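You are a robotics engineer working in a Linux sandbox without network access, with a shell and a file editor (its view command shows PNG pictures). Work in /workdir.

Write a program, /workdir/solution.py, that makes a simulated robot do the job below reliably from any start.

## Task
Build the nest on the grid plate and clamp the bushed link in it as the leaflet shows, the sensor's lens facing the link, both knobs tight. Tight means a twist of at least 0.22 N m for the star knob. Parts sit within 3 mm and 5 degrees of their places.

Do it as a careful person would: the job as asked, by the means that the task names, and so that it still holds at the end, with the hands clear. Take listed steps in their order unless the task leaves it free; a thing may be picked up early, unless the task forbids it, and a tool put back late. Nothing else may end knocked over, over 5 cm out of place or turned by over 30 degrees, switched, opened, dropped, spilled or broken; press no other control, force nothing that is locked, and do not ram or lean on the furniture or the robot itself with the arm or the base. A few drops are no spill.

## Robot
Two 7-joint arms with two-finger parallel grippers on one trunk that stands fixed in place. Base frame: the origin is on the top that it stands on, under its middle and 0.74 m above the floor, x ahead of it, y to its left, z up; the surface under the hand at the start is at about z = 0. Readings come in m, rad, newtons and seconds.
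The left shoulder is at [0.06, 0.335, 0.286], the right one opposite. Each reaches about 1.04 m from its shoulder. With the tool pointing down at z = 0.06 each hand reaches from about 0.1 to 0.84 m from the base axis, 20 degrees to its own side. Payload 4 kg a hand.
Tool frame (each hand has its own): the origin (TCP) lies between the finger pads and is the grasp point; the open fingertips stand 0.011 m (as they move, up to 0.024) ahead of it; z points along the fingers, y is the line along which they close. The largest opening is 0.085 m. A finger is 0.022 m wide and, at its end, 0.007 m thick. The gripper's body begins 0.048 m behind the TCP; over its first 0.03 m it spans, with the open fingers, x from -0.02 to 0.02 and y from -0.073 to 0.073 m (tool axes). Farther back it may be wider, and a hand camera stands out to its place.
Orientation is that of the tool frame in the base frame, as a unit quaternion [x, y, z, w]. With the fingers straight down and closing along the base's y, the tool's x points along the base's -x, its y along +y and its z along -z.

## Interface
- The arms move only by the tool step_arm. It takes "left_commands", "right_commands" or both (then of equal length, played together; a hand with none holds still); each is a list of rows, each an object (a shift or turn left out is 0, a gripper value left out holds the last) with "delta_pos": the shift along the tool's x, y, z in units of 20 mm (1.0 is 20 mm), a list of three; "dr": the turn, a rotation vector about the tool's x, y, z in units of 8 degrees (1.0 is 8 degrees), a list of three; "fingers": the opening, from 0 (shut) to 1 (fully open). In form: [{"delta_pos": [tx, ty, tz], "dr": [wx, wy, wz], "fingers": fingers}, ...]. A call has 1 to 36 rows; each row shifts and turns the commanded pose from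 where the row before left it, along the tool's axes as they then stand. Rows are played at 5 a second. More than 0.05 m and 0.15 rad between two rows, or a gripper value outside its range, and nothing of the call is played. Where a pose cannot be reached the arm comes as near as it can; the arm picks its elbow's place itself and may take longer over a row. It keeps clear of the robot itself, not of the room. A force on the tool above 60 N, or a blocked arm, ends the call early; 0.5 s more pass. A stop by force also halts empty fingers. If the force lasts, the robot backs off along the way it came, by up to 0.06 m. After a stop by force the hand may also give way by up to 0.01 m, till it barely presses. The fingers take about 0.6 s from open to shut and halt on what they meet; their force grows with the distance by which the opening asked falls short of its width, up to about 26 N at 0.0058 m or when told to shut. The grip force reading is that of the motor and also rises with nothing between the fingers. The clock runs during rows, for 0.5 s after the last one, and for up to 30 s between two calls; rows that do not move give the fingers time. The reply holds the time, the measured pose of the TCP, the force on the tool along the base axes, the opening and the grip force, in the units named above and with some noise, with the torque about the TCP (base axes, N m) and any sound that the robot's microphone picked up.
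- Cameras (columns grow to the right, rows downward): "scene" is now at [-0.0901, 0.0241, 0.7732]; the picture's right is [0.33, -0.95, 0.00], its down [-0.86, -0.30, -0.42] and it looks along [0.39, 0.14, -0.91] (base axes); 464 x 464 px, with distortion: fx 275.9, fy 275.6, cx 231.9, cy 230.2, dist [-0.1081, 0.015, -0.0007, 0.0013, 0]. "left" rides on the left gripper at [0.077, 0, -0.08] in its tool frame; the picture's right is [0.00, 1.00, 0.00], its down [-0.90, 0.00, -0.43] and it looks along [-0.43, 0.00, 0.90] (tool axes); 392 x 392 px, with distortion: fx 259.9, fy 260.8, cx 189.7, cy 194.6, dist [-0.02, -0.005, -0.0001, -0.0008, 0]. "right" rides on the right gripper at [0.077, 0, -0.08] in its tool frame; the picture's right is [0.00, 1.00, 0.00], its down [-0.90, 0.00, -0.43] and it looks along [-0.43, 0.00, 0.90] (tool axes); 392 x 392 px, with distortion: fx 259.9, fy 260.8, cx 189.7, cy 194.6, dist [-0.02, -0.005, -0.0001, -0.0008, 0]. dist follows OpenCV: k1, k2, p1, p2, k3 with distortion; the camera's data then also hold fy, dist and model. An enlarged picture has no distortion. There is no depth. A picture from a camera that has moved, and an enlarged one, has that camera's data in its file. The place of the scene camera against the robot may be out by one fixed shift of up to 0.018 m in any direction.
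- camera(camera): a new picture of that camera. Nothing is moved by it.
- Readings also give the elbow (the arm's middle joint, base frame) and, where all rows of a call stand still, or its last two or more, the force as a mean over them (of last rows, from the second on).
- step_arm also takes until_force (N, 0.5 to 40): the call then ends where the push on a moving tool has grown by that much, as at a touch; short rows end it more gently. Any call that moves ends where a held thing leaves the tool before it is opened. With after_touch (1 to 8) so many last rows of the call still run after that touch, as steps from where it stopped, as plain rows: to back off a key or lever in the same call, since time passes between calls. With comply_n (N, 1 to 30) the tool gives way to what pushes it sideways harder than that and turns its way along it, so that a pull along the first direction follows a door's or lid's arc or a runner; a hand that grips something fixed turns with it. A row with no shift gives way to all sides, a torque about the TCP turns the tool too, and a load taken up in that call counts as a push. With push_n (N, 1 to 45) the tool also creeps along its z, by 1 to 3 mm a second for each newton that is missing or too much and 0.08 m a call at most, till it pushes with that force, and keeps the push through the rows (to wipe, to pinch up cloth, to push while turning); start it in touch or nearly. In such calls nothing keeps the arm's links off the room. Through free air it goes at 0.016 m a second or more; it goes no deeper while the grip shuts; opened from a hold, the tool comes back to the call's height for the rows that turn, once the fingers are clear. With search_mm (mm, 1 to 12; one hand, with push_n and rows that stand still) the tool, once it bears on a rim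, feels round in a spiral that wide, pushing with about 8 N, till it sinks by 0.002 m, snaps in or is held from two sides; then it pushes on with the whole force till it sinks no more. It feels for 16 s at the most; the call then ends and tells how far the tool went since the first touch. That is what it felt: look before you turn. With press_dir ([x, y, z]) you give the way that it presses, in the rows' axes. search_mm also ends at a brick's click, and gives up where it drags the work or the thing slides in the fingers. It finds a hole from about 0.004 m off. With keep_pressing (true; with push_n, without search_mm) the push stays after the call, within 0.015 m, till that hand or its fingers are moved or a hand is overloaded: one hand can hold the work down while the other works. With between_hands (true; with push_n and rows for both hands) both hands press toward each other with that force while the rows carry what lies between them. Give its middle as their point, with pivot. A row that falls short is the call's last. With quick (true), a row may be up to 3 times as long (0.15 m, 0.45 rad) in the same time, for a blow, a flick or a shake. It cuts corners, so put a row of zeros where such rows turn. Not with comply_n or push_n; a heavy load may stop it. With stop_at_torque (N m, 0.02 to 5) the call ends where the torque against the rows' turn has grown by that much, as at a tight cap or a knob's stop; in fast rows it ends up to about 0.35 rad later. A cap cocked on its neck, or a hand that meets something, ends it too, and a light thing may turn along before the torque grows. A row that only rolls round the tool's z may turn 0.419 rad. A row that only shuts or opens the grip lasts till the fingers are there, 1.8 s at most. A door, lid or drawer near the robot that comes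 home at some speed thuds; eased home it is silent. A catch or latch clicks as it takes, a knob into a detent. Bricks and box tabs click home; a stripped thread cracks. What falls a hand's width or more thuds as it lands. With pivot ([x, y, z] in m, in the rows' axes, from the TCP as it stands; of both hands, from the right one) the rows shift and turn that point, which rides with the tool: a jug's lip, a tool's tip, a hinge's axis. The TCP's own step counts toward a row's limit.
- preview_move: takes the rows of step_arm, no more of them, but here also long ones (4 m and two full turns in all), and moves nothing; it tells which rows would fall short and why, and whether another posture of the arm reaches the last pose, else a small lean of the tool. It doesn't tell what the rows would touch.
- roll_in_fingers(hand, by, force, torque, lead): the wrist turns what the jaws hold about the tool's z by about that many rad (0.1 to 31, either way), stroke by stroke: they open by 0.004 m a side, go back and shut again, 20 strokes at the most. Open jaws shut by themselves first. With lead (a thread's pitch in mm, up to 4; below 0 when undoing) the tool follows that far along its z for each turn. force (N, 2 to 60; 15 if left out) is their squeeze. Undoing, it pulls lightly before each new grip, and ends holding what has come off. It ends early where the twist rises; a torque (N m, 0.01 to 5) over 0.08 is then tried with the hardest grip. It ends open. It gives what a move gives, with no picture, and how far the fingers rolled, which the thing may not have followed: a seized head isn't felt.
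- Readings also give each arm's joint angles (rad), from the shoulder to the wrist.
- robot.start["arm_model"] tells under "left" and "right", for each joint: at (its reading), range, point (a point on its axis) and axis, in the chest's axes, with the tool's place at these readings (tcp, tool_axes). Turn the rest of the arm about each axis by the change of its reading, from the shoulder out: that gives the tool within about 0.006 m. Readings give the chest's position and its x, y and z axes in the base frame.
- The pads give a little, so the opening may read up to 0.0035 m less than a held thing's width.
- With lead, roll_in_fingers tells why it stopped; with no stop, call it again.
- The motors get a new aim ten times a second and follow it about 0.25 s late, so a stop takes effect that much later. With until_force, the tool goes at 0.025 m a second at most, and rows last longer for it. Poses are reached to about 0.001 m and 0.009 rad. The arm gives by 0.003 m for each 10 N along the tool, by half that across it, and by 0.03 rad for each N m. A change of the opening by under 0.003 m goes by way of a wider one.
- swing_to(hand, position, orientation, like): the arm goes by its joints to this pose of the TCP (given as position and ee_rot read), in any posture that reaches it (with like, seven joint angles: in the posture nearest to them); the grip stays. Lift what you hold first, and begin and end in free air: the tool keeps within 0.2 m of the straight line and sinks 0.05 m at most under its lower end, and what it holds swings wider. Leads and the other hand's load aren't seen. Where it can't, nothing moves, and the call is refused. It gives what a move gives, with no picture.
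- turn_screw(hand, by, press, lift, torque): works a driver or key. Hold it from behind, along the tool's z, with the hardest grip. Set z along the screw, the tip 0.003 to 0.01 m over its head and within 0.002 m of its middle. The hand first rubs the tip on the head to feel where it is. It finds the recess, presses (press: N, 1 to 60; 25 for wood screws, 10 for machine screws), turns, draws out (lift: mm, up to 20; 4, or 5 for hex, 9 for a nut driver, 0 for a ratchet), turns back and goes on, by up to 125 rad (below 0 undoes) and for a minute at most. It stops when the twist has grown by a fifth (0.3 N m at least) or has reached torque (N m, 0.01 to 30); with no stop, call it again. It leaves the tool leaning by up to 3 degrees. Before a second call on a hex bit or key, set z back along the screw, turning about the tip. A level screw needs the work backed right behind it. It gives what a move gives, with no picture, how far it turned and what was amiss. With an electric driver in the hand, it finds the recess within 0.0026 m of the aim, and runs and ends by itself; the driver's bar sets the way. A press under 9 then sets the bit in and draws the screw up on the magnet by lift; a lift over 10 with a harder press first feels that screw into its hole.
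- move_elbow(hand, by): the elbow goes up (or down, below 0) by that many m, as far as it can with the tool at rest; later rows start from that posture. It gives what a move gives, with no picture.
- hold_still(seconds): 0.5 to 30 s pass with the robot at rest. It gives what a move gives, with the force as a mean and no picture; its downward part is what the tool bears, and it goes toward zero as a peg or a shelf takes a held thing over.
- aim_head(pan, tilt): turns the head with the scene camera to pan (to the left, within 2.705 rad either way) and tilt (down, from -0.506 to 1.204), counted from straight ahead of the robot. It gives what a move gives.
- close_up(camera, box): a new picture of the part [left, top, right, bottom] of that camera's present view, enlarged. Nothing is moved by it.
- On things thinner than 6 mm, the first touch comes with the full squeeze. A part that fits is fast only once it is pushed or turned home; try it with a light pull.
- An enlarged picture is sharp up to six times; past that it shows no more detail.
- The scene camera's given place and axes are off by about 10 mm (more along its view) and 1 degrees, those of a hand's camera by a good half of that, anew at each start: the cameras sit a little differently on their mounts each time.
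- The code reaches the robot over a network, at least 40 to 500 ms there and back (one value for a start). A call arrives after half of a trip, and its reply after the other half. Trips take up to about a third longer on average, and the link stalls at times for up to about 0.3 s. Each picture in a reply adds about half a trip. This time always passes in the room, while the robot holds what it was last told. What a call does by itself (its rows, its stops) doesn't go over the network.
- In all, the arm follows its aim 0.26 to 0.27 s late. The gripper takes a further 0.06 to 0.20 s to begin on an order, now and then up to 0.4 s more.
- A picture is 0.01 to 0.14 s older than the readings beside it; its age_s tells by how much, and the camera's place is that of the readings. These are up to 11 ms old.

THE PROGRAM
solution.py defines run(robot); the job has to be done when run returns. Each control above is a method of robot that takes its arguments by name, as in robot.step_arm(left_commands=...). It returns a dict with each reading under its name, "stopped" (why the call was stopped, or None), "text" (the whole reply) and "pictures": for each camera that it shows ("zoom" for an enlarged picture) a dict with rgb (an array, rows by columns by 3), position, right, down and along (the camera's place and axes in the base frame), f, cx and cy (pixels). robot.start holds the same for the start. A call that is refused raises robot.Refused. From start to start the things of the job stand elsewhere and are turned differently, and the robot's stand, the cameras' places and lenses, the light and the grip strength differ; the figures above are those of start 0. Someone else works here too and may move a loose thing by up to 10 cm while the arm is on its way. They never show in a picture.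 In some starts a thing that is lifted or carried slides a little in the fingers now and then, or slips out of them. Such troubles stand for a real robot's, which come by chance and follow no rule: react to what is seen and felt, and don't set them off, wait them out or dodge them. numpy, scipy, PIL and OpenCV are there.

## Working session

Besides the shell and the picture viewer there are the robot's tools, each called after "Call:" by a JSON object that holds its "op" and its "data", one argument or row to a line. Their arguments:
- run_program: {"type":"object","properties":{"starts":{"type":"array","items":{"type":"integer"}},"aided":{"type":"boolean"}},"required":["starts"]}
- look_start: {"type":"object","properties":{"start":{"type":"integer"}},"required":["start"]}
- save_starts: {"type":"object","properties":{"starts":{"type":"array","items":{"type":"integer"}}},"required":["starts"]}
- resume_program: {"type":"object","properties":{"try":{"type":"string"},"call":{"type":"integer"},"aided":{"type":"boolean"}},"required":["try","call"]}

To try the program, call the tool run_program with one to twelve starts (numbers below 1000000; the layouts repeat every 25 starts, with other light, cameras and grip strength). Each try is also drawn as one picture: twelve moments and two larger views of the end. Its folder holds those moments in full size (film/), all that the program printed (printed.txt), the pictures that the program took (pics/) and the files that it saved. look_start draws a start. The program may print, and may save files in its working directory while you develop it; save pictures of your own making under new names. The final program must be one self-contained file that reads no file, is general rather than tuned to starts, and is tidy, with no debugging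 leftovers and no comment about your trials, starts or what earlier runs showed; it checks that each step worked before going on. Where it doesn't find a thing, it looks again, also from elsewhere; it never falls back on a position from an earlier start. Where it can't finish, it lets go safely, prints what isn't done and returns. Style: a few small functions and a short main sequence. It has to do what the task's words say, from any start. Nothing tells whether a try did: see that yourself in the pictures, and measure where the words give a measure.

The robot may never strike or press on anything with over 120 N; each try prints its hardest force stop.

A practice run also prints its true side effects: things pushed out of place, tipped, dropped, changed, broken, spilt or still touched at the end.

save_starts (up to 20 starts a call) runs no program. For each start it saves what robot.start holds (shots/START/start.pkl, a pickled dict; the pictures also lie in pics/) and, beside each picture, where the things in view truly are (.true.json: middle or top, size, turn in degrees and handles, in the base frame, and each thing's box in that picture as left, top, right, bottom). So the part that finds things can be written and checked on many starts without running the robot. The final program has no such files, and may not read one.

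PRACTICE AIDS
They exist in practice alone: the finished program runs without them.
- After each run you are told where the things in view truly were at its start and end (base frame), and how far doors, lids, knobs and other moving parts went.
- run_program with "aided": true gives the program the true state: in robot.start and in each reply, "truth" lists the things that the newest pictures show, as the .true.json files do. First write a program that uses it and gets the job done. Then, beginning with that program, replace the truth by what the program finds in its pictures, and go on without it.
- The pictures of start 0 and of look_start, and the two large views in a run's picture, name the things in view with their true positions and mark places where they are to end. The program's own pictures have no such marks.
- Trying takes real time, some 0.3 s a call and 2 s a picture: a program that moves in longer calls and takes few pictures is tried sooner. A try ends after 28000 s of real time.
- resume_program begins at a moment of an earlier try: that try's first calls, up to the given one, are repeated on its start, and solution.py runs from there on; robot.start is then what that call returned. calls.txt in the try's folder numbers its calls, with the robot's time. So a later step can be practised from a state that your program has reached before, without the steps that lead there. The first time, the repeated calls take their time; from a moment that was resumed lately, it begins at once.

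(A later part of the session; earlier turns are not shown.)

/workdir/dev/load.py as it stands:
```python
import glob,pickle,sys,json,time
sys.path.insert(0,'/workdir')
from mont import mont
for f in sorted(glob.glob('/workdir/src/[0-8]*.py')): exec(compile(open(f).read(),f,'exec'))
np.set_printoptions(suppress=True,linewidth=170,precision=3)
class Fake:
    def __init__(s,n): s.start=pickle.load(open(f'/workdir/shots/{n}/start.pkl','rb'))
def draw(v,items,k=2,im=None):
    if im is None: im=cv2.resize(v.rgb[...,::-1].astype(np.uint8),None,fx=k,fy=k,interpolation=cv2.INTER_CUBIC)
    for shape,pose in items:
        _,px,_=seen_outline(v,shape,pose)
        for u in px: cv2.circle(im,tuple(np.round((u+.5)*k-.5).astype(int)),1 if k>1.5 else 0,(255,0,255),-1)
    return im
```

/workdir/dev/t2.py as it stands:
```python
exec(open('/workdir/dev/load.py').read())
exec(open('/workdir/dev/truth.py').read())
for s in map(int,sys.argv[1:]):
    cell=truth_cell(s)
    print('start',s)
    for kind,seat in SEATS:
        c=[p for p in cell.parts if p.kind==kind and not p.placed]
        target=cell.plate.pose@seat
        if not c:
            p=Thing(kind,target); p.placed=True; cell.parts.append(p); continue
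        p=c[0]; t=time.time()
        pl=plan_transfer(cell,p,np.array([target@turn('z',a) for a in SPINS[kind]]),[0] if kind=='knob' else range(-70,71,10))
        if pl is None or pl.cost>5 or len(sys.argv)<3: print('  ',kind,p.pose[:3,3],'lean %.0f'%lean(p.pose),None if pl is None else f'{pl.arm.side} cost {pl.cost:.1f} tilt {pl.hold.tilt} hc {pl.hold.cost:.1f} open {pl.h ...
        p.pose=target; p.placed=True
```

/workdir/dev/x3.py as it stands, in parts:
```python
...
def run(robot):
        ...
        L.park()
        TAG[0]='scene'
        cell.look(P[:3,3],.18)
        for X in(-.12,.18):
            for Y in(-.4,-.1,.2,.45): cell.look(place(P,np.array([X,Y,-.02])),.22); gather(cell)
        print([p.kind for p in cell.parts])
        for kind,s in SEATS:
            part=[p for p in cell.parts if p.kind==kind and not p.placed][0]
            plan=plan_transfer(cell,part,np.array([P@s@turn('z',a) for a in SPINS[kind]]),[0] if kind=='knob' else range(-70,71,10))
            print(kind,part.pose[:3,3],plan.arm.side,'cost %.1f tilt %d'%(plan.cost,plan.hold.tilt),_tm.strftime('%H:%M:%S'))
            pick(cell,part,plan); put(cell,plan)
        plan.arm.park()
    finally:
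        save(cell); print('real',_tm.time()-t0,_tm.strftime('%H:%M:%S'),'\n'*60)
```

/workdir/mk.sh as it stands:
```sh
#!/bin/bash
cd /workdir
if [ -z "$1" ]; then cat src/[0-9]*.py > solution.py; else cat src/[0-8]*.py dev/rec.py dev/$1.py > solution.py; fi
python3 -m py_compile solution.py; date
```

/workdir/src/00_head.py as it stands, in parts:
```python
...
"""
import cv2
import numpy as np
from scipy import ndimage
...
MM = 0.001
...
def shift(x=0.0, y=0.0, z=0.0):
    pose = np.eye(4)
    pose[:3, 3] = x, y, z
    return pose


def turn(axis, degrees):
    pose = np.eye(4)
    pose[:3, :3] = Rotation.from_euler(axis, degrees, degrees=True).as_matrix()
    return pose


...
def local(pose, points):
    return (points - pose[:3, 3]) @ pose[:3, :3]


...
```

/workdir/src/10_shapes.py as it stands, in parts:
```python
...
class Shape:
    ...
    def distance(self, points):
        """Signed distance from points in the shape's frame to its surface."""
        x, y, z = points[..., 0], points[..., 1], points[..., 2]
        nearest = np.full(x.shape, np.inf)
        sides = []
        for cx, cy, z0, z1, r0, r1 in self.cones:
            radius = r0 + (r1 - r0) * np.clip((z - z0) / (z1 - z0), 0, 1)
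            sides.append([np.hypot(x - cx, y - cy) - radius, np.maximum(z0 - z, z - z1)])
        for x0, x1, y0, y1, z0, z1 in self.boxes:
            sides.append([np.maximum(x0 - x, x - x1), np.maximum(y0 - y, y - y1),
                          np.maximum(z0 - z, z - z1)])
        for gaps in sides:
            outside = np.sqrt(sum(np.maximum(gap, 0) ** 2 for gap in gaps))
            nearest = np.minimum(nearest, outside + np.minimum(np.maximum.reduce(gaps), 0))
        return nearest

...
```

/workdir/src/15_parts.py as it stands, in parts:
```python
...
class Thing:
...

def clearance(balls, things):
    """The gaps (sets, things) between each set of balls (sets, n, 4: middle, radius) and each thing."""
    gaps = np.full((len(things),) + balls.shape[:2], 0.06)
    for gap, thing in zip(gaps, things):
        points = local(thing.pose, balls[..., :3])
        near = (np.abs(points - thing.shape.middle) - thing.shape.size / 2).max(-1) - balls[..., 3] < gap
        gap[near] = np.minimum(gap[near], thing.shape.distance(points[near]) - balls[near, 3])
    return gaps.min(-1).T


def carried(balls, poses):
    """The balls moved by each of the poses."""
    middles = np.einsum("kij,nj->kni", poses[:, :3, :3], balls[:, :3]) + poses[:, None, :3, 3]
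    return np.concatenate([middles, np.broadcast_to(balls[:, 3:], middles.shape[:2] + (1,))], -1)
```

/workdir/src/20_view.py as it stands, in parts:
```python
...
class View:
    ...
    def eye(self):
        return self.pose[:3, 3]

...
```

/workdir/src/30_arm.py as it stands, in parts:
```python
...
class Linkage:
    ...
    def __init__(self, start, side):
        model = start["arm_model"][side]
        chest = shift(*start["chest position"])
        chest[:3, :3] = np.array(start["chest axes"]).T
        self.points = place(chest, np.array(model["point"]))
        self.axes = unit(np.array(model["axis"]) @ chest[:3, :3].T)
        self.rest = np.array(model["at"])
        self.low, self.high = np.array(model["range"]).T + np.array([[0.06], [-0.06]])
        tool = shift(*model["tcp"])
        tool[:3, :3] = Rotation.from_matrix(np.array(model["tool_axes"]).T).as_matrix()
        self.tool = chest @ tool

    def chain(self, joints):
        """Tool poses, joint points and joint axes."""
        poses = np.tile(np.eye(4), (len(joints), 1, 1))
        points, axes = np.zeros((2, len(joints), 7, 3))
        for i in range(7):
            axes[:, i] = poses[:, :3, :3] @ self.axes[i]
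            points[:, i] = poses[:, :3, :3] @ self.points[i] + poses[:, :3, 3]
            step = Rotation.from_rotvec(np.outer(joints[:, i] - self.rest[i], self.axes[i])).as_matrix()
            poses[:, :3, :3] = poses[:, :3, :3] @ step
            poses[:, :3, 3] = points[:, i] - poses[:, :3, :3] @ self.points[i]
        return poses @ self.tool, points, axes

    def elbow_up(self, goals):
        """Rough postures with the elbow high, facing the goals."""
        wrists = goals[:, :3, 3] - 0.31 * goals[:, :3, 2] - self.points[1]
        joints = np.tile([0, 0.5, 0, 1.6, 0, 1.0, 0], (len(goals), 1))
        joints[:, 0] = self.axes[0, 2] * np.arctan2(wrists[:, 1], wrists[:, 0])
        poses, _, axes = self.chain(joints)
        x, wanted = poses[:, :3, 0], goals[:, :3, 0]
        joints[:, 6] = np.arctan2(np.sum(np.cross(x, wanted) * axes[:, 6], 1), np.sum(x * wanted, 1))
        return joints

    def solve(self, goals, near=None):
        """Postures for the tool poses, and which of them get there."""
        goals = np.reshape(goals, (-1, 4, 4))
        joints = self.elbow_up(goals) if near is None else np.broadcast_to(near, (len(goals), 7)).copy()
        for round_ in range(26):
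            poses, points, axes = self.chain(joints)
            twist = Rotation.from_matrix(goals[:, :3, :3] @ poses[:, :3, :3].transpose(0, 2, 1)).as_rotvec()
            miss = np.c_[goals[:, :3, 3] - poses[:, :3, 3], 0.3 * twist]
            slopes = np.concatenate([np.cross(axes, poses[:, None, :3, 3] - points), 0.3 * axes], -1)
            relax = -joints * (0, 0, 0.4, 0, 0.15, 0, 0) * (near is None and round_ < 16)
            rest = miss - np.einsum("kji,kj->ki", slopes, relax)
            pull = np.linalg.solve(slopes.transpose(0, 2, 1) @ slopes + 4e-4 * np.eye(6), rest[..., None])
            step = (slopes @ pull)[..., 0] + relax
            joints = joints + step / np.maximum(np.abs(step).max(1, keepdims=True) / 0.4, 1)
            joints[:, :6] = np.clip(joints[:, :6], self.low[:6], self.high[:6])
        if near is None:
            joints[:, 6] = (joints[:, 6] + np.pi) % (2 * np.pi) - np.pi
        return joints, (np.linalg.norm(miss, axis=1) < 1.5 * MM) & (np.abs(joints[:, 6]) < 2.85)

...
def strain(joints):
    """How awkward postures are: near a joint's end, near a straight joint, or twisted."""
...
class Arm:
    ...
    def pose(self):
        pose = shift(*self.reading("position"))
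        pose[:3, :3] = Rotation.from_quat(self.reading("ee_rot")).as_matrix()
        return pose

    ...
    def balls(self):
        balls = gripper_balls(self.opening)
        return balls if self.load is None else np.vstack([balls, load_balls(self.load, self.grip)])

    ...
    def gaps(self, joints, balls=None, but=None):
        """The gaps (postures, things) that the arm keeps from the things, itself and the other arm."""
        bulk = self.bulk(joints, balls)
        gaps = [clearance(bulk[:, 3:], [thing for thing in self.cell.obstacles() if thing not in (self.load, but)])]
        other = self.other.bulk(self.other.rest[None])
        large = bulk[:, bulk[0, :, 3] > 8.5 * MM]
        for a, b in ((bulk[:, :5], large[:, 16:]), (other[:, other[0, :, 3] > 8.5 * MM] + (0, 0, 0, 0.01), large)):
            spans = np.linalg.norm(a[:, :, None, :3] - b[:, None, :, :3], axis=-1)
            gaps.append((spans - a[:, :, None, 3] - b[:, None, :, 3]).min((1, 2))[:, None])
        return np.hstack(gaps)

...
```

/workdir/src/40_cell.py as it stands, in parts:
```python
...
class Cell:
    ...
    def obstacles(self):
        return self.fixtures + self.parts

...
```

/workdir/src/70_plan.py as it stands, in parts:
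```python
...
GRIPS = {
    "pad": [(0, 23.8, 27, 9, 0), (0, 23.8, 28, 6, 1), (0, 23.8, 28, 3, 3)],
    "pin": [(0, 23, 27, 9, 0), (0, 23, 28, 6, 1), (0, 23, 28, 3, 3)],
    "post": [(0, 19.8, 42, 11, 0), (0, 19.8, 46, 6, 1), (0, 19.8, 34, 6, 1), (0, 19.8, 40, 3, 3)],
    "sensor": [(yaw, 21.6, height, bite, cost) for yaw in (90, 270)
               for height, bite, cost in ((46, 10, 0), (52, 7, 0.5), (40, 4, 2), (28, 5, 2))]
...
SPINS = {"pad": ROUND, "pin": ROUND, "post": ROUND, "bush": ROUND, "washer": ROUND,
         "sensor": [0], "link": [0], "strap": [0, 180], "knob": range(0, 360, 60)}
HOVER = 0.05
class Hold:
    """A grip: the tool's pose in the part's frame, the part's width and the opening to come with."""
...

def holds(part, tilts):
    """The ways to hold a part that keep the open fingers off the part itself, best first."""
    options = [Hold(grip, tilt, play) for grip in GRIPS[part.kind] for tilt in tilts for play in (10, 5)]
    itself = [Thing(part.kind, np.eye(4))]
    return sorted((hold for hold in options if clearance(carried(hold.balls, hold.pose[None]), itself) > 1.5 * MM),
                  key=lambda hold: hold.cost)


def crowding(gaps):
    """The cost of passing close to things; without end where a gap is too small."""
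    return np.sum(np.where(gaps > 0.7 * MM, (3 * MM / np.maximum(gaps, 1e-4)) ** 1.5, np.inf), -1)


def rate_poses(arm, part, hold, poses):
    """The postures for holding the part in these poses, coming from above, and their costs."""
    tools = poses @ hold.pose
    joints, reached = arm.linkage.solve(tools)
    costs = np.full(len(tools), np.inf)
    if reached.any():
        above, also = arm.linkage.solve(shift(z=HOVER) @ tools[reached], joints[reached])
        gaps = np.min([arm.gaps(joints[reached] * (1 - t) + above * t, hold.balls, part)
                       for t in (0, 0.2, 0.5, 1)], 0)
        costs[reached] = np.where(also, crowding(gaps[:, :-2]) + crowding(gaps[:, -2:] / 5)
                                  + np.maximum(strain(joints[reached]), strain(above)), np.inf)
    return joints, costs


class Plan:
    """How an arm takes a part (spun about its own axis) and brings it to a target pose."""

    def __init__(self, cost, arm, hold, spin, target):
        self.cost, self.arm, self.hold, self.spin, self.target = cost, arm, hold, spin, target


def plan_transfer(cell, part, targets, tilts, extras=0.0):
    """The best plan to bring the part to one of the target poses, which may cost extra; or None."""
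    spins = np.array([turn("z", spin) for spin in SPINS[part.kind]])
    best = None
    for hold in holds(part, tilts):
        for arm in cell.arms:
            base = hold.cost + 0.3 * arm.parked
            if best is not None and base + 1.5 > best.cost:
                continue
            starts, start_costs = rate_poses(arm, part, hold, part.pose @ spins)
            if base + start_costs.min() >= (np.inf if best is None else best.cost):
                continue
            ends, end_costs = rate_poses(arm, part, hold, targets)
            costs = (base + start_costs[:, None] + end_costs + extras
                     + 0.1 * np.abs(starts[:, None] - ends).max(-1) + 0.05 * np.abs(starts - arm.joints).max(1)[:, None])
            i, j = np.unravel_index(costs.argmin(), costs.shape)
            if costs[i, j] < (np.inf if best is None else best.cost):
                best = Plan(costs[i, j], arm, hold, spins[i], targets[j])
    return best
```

```bash
cd /workdir && python3 - <<'E'
p='src/15_parts.py'; s=open(p).read()
old=s[s.index("def clearance(balls, things):"):s.index("def carried(")]
new='''def clearance(balls, things, far=0.045):
    """The gaps (sets, things) between each set of balls (sets, n, 4: middle, radius) and each thing."""
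    points, radii = balls[..., :3].reshape(-1, 3), balls[..., 3].ravel()
    lengths, gaps = np.sum(points ** 2, 1), np.full((len(things), len(points)), far)
    for gap, thing in zip(gaps, things):
        middle = thing.middle
        near = np.flatnonzero(lengths - 2 * points @ middle + middle @ middle < (thing.shape.radius + far + radii) ** 2)
        if len(near):
            gap[near] = np.minimum(thing.shape.distance(local(thing.pose, points[near])) - radii[near], far)
    return gaps.reshape(len(things), len(balls), -1).min(-1).T


'''
s=s.replace(old,new)
s=s.replace('''    middles = np.einsum("kij,nj->kni", poses[:, :3, :3], balls[:, :3]) + poses[:, None, :3, 3]''','''    middles = balls[:, :3] @ poses[:, :3, :3].transpose(0, 2, 1) + poses[:, None, :3, 3]''')
open(p,'w').write(s)

p='src/10_shapes.py'; s=open(p).read()
s=s.replace('''        x, y, z = points[..., 0], points[..., 1], points[..., 2]
''','''        x, y, z = np.ascontiguousarray(np.moveaxis(points, -1, 0))
''')
s=s.replace('''            radius = r0 + (r1 - r0) * np.clip((z - z0) / (z1 - z0), 0, 1)
            sides.append([np.hypot(x - cx, y - cy) - radius, np.maximum(z0 - z, z - z1)])''','''            radius = r0 if r0 == r1 else np.interp(z, (z0, z1), (r0, r1))
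            sides.append([np.sqrt((x - cx) ** 2 + (y - cy) ** 2) - radius, np.maximum(z0 - z, z - z1)])''')
s=s.replace("np.maximum.reduce(gaps)","reduce(np.maximum, gaps)")
open(p,'w').write(s)
p='src/00_head.py'; s=open(p).read()
s=s.replace("import cv2\n","from functools import cache, reduce\n\nimport cv2\n")
open(p,'w').write(s)

p='src/30_arm.py'; s=open(p).read()
old=s[s.index("    def chain(self"):s.index("    def elbow_up(")]
new='''        self.screws = np.zeros((7, 4, 4))
        self.screws[:, :3, :3] = np.cross(np.eye(3), self.axes[:, None])
        self.screws[:, :3, 3] = np.cross(self.points, self.axes)

    def chain(self, joints):
        """Tool poses, joint points and joint axes."""
        angles = (joints - self.rest)[..., None, None]
        frames = np.eye(4) + np.sin(angles) * self.screws + (1 - np.cos(angles)) * (self.screws @ self.screws)
        for i in range(1, 7):
            frames[:, i] = frames[:, i - 1] @ frames[:, i]
        points = (frames[..., :3, :3] @ self.points[..., None])[..., 0] + frames[..., :3, 3]
        return frames[:, 6] @ self.tool, points, (frames[..., :3, :3] @ self.axes[..., None])[..., 0]

'''
s=s.replace("        self.tool = chest @ tool\n\n"+old,"        self.tool = chest @ tool\n"+new)
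s=s.replace('''            twist = Rotation.from_matrix(goals[:, :3, :3] @ poses[:, :3, :3].transpose(0, 2, 1)).as_rotvec()
            miss = np.c_[goals[:, :3, 3] - poses[:, :3, 3], 0.3 * twist]
''','''            left = goals[:, :3, :3] @ poses[:, :3, :3].transpose(0, 2, 1)
            twist = (left - left.transpose(0, 2, 1))[:, (2, 0, 1), (1, 2, 0)]
            twist /= np.sqrt(np.maximum(1 + np.trace(left, axis1=1, axis2=2), 1e-6))[:, None]
            miss = np.hstack([goals[:, :3, 3] - poses[:, :3, 3], 0.3 * twist])
''')
s=s.replace("for round_ in range(26):","for round_ in range(16):").replace("round_ < 16","round_ < 11")
s=s.replace('''            joints[:, :6] = np.clip(joints[:, :6], self.low[:6], self.high[:6])
''','''            joints[:, :6] = np.clip(joints[:, :6], self.low[:6], self.high[:6])
            if np.abs(step).max() < 1e-3:
                break
''')
s=s.replace('''            spans = np.linalg.norm(a[:, :, None, :3] - b[:, None, :, :3], axis=-1)
''','''            spans = np.sqrt(sum((a[:, :, None, i] - b[:, None, :, i]) ** 2 for i in range(3)))
''')
s=s.replace("bulk[0, :, 3] > 8.5 * MM","bulk[0, :, 3] > 20 * MM").replace("other[0, :, 3] > 8.5 * MM] + (0, 0, 0, 0.01)","other[0, :, 3] > 20 * MM] + (0, 0, 0, 0.02)")
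open(p,'w').write(s)

p='src/70_plan.py'; s=open(p).read()
old=s[s.index("def holds("):s.index("def crowding(")]
new='''@cache
def holds(kind):
    """The ways to hold a part that keep the open fingers off the part itself, best first."""
    options = [Hold(grip, tilt, play) for grip in GRIPS[kind] for tilt in range(-70, 71, 10) for play in (10, 5)]
    itself = [Thing(kind, np.eye(4))]
    return sorted((hold for hold in options if clearance(carried(hold.balls, hold.pose[None]), itself) > 1.5 * MM),
                  key=lambda hold: hold.cost)


'''
s=s.replace(old,new)
old=s[s.index("def rate_poses("):s.index("class Plan:")]
new='''def rate_poses(arm, part, hold, poses, limit):
    """The postures for holding the part in these poses, coming from above, and their costs."""
    tools, things = poses @ hold.pose, [thing for thing in arm.cell.obstacles() if thing is not part]
    joints, costs = np.zeros((len(tools), 7)), np.full(len(tools), np.inf)
    gaps = clearance(carried(hold.balls, tools), things, 0.02)
    good = np.flatnonzero(crowding(gaps) < limit)
    if len(good):
        joints[good], reached = arm.linkage.solve(tools[good])
        good = good[reached & (strain(joints[good]) < limit)]
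    if len(good):
        above, reached = arm.linkage.solve(shift(z=HOVER) @ tools[good], joints[good])
        gaps = np.min([gaps[good]] + [clearance(carried(hold.balls, shift(z=z) @ tools[good]), things, 0.02)
                                      for z in (0.012, 0.03)], 0)
        limbs = arm.gaps(np.vstack([joints[good], above]), hold.balls[hold.balls[:, 3] > 40 * MM], part)
        limbs = crowding(limbs / 4, 0.04 / 4).reshape(2, -1).max(0)
        costs[good] = np.where(reached, crowding(gaps) + limbs + np.maximum(strain(joints[good]), strain(above)), np.inf)
    return joints, costs


'''
s=s.replace(old,new)
s=s.replace('''def crowding(gaps):
    """The cost of passing close to things; without end where a gap is too small."""
    return np.sum(np.where(gaps > 0.7 * MM, (3 * MM / np.maximum(gaps, 1e-4)) ** 1.5, np.inf), -1)
''','''def crowding(gaps, far=0.02):
    """The cost of passing close to things; without end where a gap is too small."""
    cost = lambda gap: (3 * MM / np.clip(gap, 1e-4, far)) ** 1.5
    return np.sum(np.where(gaps > 0.7 * MM, cost(gaps) - cost(far), np.inf), -1)
''')
old=s[s.index("def plan_transfer("):]
new='''def plan_transfer(cell, part, targets, most_tilt=70, extras=0.0, limit=30.0):
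    """The best plan to bring the part to one of the target poses, which may cost extra; or None."""
    spins = np.array([turn("z", spin) for spin in SPINS[part.kind]])
    best = None
    for hold in holds(part.kind):
        for arm in cell.arms:
            base = hold.cost + 0.3 * arm.parked
            if base + 0.7 > limit or abs(hold.tilt) > most_tilt:
                continue
            starts, start_costs = rate_poses(arm, part, hold, part.pose @ spins, limit - base)
            if base + start_costs.min() > limit:
                continue
            ends, end_costs = rate_poses(arm, part, hold, targets, limit - base - start_costs.min())
            moves = 0.1 * np.abs(starts[:, None] - ends).max(-1) + 0.05 * np.abs(starts - arm.joints).max(1)[:, None]
            costs = base + start_costs[:, None] + end_costs + extras + moves
            i, j = np.unravel_index(costs.argmin(), costs.shape)
            if costs[i, j] < limit:
                limit, best = costs[i, j], Plan(costs[i, j], arm, hold, spins[i], targets[j])
    return best
'''
s=s.replace(old,new)
open(p,'w').write(s)
for p in('dev/t2.py','dev/x3.py'):
    s=open(p).read().replace("[0] if kind=='knob' else range(-70,71,10)","0 if kind=='knob' else 70"); open(p,'w').write(s)
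E
cat /tmp/bash_jobs.1000/e7ca510d1654/stdout; python3 -m cProfile -s tottime dev/t2.py 0 2>&1 | sed -n 1,28p
```

```text
start 0
   pad [0.247 0.39  0.   ] lean 0 left cost 2.7 tilt -20 hc 1.8 open 34 1.3s
   pin [0.561 0.433 0.   ] lean 0 left cost 1.0 tilt 0 hc 0.0 open 33 0.3s
   post [0.355 0.356 0.   ] lean 0 left cost 0.9 tilt 0 hc 0.0 open 30 0.2s
   post [0.482 0.148 0.   ] lean 0 left cost 0.1 tilt 0 hc 0.0 open 30 0.1s
   sensor [0.612 0.585 0.   ] lean 0 left cost 1.4 tilt 0 hc 0.5 open 32 0.5s
   link [ 0.204 -0.19   0.   ] lean 0 left cost 0.3 tilt 0 hc 0.0 open 58 0.3s
   bush [0.325 0.672 0.   ] lean 0 left cost 3.0 tilt 0 hc 0.0 open 46 0.9s
   strap [ 0.541 -0.169  0.   ] lean 0 right cost 1.7 tilt 0 hc 0.0 open 34 0.2s
   strap [ 0.315 -0.244  0.   ] lean 0 left cost 1.6 tilt 0 hc 0.0 open 34 0.1s
   washer [0.484 0.515 0.008] lean 0 left cost 1.0 tilt 0 hc 0.0 open 36 0.1s
   washer [0.467 0.457 0.008] lean 0 left cost 0.9 tilt 0 hc 0.0 open 36 0.1s
   knob [0.183 0.156 0.   ] lean 0 right cost 0.5 tilt 0 hc 0.0 open 42 0.1s
   knob [ 0.416 -0.264  0.   ] lean 0 right cost 0.7 tilt 0 hc 0.0 open 42 0.1s
         1338832 function calls (1320005 primitive calls) in 6.921 seconds

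   Ordered by: internal time

   ncalls  tottime  percall  cumtime  percall filename:lineno(function)
     1427    0.863    0.001    2.077    0.001 15_parts.py:76(clearance)
      180    0.370    0.002    1.311    0.007 30_arm.py:82(solve)
     2859    0.360    0.000    0.731    0.000 10_shapes.py:43(distance)
     1997    0.330    0.000    0.351    0.000 30_arm.py:63(chain)
     7805    0.223    0.000    0.223    0.000 {method 'reduce' of 'numpy.ufunc' objects}
     4564    0.217    0.000    0.217    0.000 {built-in method numpy.array}
      150    0.216    0.001    0.296    0.002 20_view.py:23(project)
     6498    0.166    0.000    0.335    0.000 {built-in method builtins.sum}
     3051    0.136    0.000    0.136    0.000 00_head.py:57(local)
```

```bash
cd /workdir && kill -- -$(cat /tmp/bash_jobs.1000/e7ca510d1654/pid); export OMP_NUM_THREADS=1 OPENBLAS_NUM_THREADS=1; (python3 dev/t2.py 1 2 3 4 5 6 7 8 9 10 > /tmp/a.txt 2>&1 & python3 dev/t2.py 11 12 13 14 15 16 17 18 19 > /tmp/b.txt 2>&1; wait); cat /tmp/a.txt /tmp/b.txt
```

```text
start 1
start 2
start 3
   pin [0.325 0.651 0.012] lean 90 left cost 15.0 tilt -60 hc 9.4 open 33 1.7s
start 4
   bush [0.057 0.574 0.   ] lean 0 left cost 5.4 tilt -10 hc 3.3 open 46 1.5s
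start 5
start 6
   post [0.427 0.556 0.013] lean 90 None 2.3s
   sensor [0.114 0.269 0.   ] lean 0 right cost 6.2 tilt -20 hc 1.3 open 32 1.0s
start 7
   pin [0.419 0.453 0.012] lean 90 left cost 12.8 tilt -50 hc 7.5 open 33 1.9s
   sensor [0.262 0.291 0.012] lean 82 None 2.1s
start 8
   sensor [0.301 0.352 0.006] lean 58 None 2.5s
start 9
start 10
   pin [0.214 0.464 0.012] lean 90 right cost 11.5 tilt -60 hc 9.4 open 33 2.1s
   sensor [0.447 0.293 0.   ] lean 0 None 4.7s
start 11
start 12
   bush [0.367 0.723 0.   ] lean 0 left cost 5.4 tilt -10 hc 3.3 open 46 1.6s
start 13
   bush [0.271 0.41  0.   ] lean 0 left cost 6.2 tilt -10 hc 3.3 open 46 2.7s
   strap [ 0.097 -0.037  0.   ] lean 0 None 0.4s
start 14
start 15
   pad [0.23  0.317 0.004] lean 58 None 1.6s
   pin [0.004 0.399 0.   ] lean 0 left cost 5.9 tilt -40 hc 4.0 open 33 1.7s
start 16
   sensor [0.085 0.227 0.   ] lean 0 left cost 10.5 tilt -40 hc 9.0 open 30 4.3s
   bush [0.595 0.569 0.   ] lean 0 left cost 5.4 tilt -10 hc 3.3 open 46 1.3s
start 17
   pin [0.417 0.62  0.007] lean 70 left cost 17.1 tilt -60 hc 9.4 open 33 2.0s
start 18
   sensor [0.537 0.392 0.   ] lean 0 left cost 10.4 tilt -30 hc 7.7 open 30 3.2s
start 19
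   sensor [0.572 0.417 0.   ] lean 0 left cost 6.7 tilt 0 hc 5.0 open 30 1.2s
```

```bash
cd /workdir && ./mk.sh x3
```

```text
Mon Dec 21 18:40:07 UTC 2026
```

Call:
{"op": "run_program", "data": {
  "starts": [0,2],
  "aided": true
}}

```text
start 0: the program ran to its end; ended at 1241 s after 464 calls; force stops 0; side effects: none; picture: runs/007_start0/film.png
truly, at the start (base frame, m): rest pad middle [0.247, 0.39, 0.019], turned 144.0 degrees; part sensor middle [0.612, 0.585, 0.03], turned -53.0 degrees; locating pin middle [0.561, 0.433, 0.03], turned 92.0 degrees; heel post middle [0.355, 0.356, 0.027], turned -50.0 degrees; heel post middle [0.482, 0.148, 0.027], turned 15.0 degrees; alloy link middle [0.185, -0.186, 0.017], turned -103.0 degrees; orange bush middle [0.325, 0.672, 0.018], turned -85.0 degrees; clamp strap middle [0.541, -0.169, 0.006], turned 42.0 degrees; thick washer middle [0.484, 0.515, 0.011], turned -107.0 degrees; clamp strap middle [0.315, -0.244, 0.006], turned 13.0 degrees; thick washer middle [0.467, 0.457, 0.011], turned -107.0 degrees; star knob middle [0.183, 0.156, 0.011], turned 83.0 degrees; star knob middle [0.416, -0.264, 0.011], turned -97.0 degrees; leaflet middle [0.619, 0.175, 0.133], turned -93.0 degrees; washer stand middle [0.476, 0.486, 0.006], turned -107.0 degrees; blue parts board middle [0.325, 0.495, 0.011], turned -90.0 degrees
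truly, at the end (base frame, m): rest pad middle [0.255, 0.2, 0.037], turned -165.0 degrees; part sensor middle [0.355, 0.3, 0.048], turned -90.0 degrees; locating pin middle [0.306, 0.3, 0.048], turned -75.0 degrees; locating pin middle [0.305, 0.1, 0.048], turned 60.0 degrees; alloy link middle [0.286, 0.2, 0.073], turned -90.0 degrees; orange bush middle [0.305, 0.2, 0.081], turned -165.0 degrees; clamp strap middle [0.356, 0.251, 0.078], turned 90.0 degrees; clamp strap middle [0.355, 0.151, 0.078], turned 90.0 degrees; thick washer middle [0.355, 0.151, 0.087], turned 180.0 degrees; star knob middle [0.355, 0.25, 0.101], turned 22.0 degrees; star knob middle [0.355, 0.15, 0.101], turned -112.0 degrees; blue parts board middle [0.325, 0.495, 0.011], turned -90.0 degrees; type block middle [0.335, -0.85, 0.01], turned -90.0 degrees
ead pan, tilt: [0.333, 1.143]
fingers rolled: 14.835
strokes: 6
     roll t 1162.0 err [ 0.69 -0.11  2.99] [  -0.43    0.26 -130.  ] F [-0.3, -0.7, 0.4] T [-0.01, -0.03, 0.05] open 0.0508 0.0 None
t: 1162.0
left_position: [0.111, 0.611, 0.2715]
left_ee_rot: [0.764, 0.645, 0.002, -0.002]
left_force: [1.1, -0.4, 0.7]
left_mean force: [-0.02, 0.0, -0.09]
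left_torque: [-0.02, 0.01, -0.03]
left_opening: 0.0364
left_finger_force: 0.1
left_joint angles: [-0.435, -0.054, 0.934, 2.014, 0.049, 1.155, -0.054]
left_elbow: [0.0404, 0.3322, 0.7059]
right_position: [0.3556, 0.1501, 0.126]
right_ee_rot: [-0.423, 0.906, 0.004, -0.005]
right_force: [-0.3, -0.7, 0.4]
right_mean force: [0.0, -0.03, 0.05]
right_torque: [-0.01, -0.03, 0.05]
right_opening: 0.0508
right_finger_force: 0.0
right_joint angles: [1.311, 0.81, 0.572, 1.337, -0.463, 1.131, -2.95]
right_elbow: [0.1471, -0.0344, 0.5739]
chest position: [-0.0, -0.0002, 0.2858]
chest axes: [[1.0, 0.0, 0.0], [0.0, 1.0, 0.0], [0.0, 0.0, 1.0]]
head pan, tilt: [0.333, 1.143]
fingers rolled: 12.566
strokes: 5
     roll t 1229.9 err [-0.61 -0.41  1.49] [1.24 1.02 0.51] F [0.6, 0.0, -0.1] T [-0.01, -0.01, 0.02] open 0.0508 0.1 the twist at the wrist rose to the torque asked for
t: 1229.9
left_position: [0.111, 0.611, 0.2715]
left_ee_rot: [0.764, 0.645, 0.002, -0.002]
left_force: [0.5, 0.1, 0.1]
left_mean force: [-0.2, 0.1, 0.03]
left_torque: [0.0, 0.01, 0.0]
left_opening: 0.0364
left_finger_force: 0.0
left_joint angles: [-0.435, -0.054, 0.934, 2.014, 0.049, 1.155, -0.054]
left_elbow: [0.0404, 0.3322, 0.7059]
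right_position: [0.3543, 0.1498, 0.1245]
right_ee_rot: [1.0, 0.005, -0.008, -0.008]
right_force: [0.6, 0.0, -0.1]
right_mean force: [0.08, -0.14, 0.18]
right_torque: [-0.01, -0.01, 0.02]
right_opening: 0.0508
right_finger_force: 0.1
right_joint angles: [1.005, 0.757, -0.002, 1.339, -0.024, 1.042, -0.984]
right_elbow: [0.2188, -0.0903, 0.5917]
chest position: [-0.0, -0.0002, 0.2858]
chest axes: [[1.0, 0.0, 0.0], [0.0, 1.0, 0.0], [0.0, 0.0, 1.0]]
head pan, tilt: [0.333, 1.143]
fingers rolled: 10.786
strokes: 6
stopped: the twist at the wrist rose to the torqu
     open t 1231.1 err [-0.61 -0.41  1.49] [1.24 1.02 0.51] F [-0.7, 0.9, -0.2] T [0.0, 0.01, -0.04] open 0.0416 0.1 None
    placed [ 0.282 -0.357 -0.469] 0.2 -4.0 0.42
  travel right [ 0.111 -0.612  0.266] off 2.9 dt 7.2 [-0.656 -0.035  0.731  2.019  0.028  1.141 -0.017] dq 0.74
real 1463.5793118476868 19:05:28

start 2: the program crashed; ended at 370 s after 198 calls; force stops 0; side effects: none; picture: runs/007_start2/film.png
truly, at the start (base frame, m): rest pad middle [0.264, 0.307, 0.019], turned -45.0 degrees; rest pad middle [0.401, 0.584, 0.019], turned 8.0 degrees; rest pad middle [0.463, 0.395, 0.019], turned 142.0 degrees; part sensor middle [0.422, 0.235, 0.03], turned 112.0 degrees; locating pin middle [0.515, 0.426, 0.03], turned 65.0 degrees; locating pin middle [0.45, 0.522, 0.03], turned -169.0 degrees; heel post middle [0.156, 0.362, 0.027], turned 10.0 degrees; heel post middle [0.116, 0.274, 0.027], turned -90.0 degrees; alloy link middle [0.299, -0.186, 0.017], turned -101.0 degrees; orange bush middle [0.428, 0.308, 0.018], turned 49.0 degrees; clamp strap middle [0.156, -0.124, 0.006], turned -22.0 degrees; thick washer middle [0.397, 0.529, 0.011], turned -96.0 degrees; clamp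 strap middle [0.401, -0.059, 0.006], turned 0.0 degrees; thick washer middle [0.39, 0.469, 0.011], turned -96.0 degrees; star knob middle [0.131, 0.154, 0.011], turned -34.0 degrees; star knob middle [0.406, -0.176, 0.011], turned 49.0 degrees
truly, at the end (base frame, m): rest pad middle [0.256, 0.099, 0.037], turned -105.0 degrees; rest pad middle [0.349, 0.475, 0.012], turned -151.0 degrees; rest pad middle [0.206, 0.149, 0.037], turned 45.0 degrees; part sensor middle [0.422, 0.235, 0.03], turned 112.0 degrees; locating pin middle [0.255, 0.05, 0.048], turned -60.0 degrees; locating pin middle [0.255, 0.25, 0.048], turned 165.0 degrees; heel post middle [0.354, 0.101, 0.045], turned 15.0 degrees; heel post middle [0.116, 0.274, 0.027], turned -90.0 degrees; alloy link middle [0.299, -0.186, 0.017], turned -101.0 degrees; orange bush middle [0.428, 0.308, 0.018], turned 49.0 degrees; clamp strap middle [0.156, -0.124, 0.006], turned -22.0 degrees; thick washer middle [0.403, 0.536, 0.012], turned -115.0 degrees; clamp strap middle [0.401, -0.059, 0.006], turned 0.0 degrees; thick washer middle [0.395, 0.476, 0.011], turned -102.0 degrees; star knob middle [0.131, 0.154, 0.011], turned -34.0 degrees; star knob middle [0.406, -0.176, 0.011], turned 49.0 degrees
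l left [0.111 0.612 0.266] off 1.2 dt 6.4 [-1.082 -0.005  0.309  2.002  0.002  1.147 -0.007] dq 0.31
  travel right [0.16  0.359 0.105] off 3.8 dt 8.0 [ 1.304  1.031  0.075  0.888 -0.436  1.154 -1.717] 
    refit [0.532 0.025 0.   ] 0.0 0.63
     hover t 336.9 err [ 0.28  0.13 -0.32] [-0.19 -0.01 -0.19] F [0.1, 0.2, -0.2] T [0.03, -0.02, 0.02] open 0.03 0.1 None
     down t 340.2 err [-0.52  0.03 -0.02] [-0.19 -0.01 -0.19] F [1.3, 0.3, 0.3] T [-0.01, 0.02, 0.01] open 0.03 0.0 None
     settled t 345.7 err [-0.12  0.23  0.08] [-0.2  -0.02  0.4 ] F [0.0, -0.3, 0.4] T [0.01, -0.03, -0.01] open 0.03 0.0 None
     shut t 347.2 err [-0.12  0.23  0.18] [-0.2  -0.02  0.4 ] F [-0.5, -0.5, -0.4] T [-0.02, 0.03, -0.03] open 0.0195 22.3 None
     up t 349.4  F [-0.7, 0.2, -1.1] T [0.0, 0.01, -0.02] open 0.0195 22.0 None
    inhand [-0.249 -0.04   0.288] [0.075 0.432 0.   ] 0.69
  travel right [0.359 0.098 0.112] off 1.3 dt 6.0 [ 0.85   0.759  0.148  1.456 -0.483  1.1   -0.991] 
     over t 361.2 err [ 0.1  -0.74  0.49] [-0.25  0.29  0.07] F [0.5, 0.7, -0.5] T [0.0, 0.03, 0.02] open 0.0195 22.1 None
    inhand [-0.314 -0.014  0.4  ] [0.075 0.406 0.   ] 0.69
     in t 364.9 err [-0.    0.36 -0.31] [-0.01 -0.12  0.  ] F [0.3, -4.0, -0.2] T [-0.1, -0.03, 0.0] open 0.0195 22.0 None
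       
     open t 366.7 err [-0.3   1.46 -0.51] [-0.01 -0.12  0.  ] F [0.2, -0.3, 0.0] T [0.01, 0.0, -0.01] open 0.0301 0.1 None
    placed [ 0.031  0.284 -0.207] 0.6 0.0 0.69
post [0.116 0.274 0.   ] right cost 1.5 tilt -20 18:48:57
real 473.12330746650696 18:48:58 




























































Traceback (most recent call last):
  File "solution.py", line 1139, in run
    pick(cell,part,plan); put(cell,plan)
    ~~~~^^^^^^^^^^^^^^^^
  File "solution.py", line 1069, in pick
    arm.travel(shift(z=HOVER)@goal,opening=plan.hold.opening)
    ~~~~~~~~~~^^^^^^^^^^^^^^^^^^^^^^^^^^^^^^^^^^^^^^^^^^^^^^^
  File "solution.py", line 1051, in _travel
    t=self.cell.readings['t']; _tr(self,goal,joints,*a,**k)
                               ~~~^^^^^^^^^^^^^^^^^^^^^^^^^
  File "solution.py", line 676, in travel
    raise Trouble(f"the {self.side} arm found no way to {np.round(goal[:3, 3], 3)}")
<run_path>.Trouble: the right arm found no way to [0.119 0.271 0.105]
```

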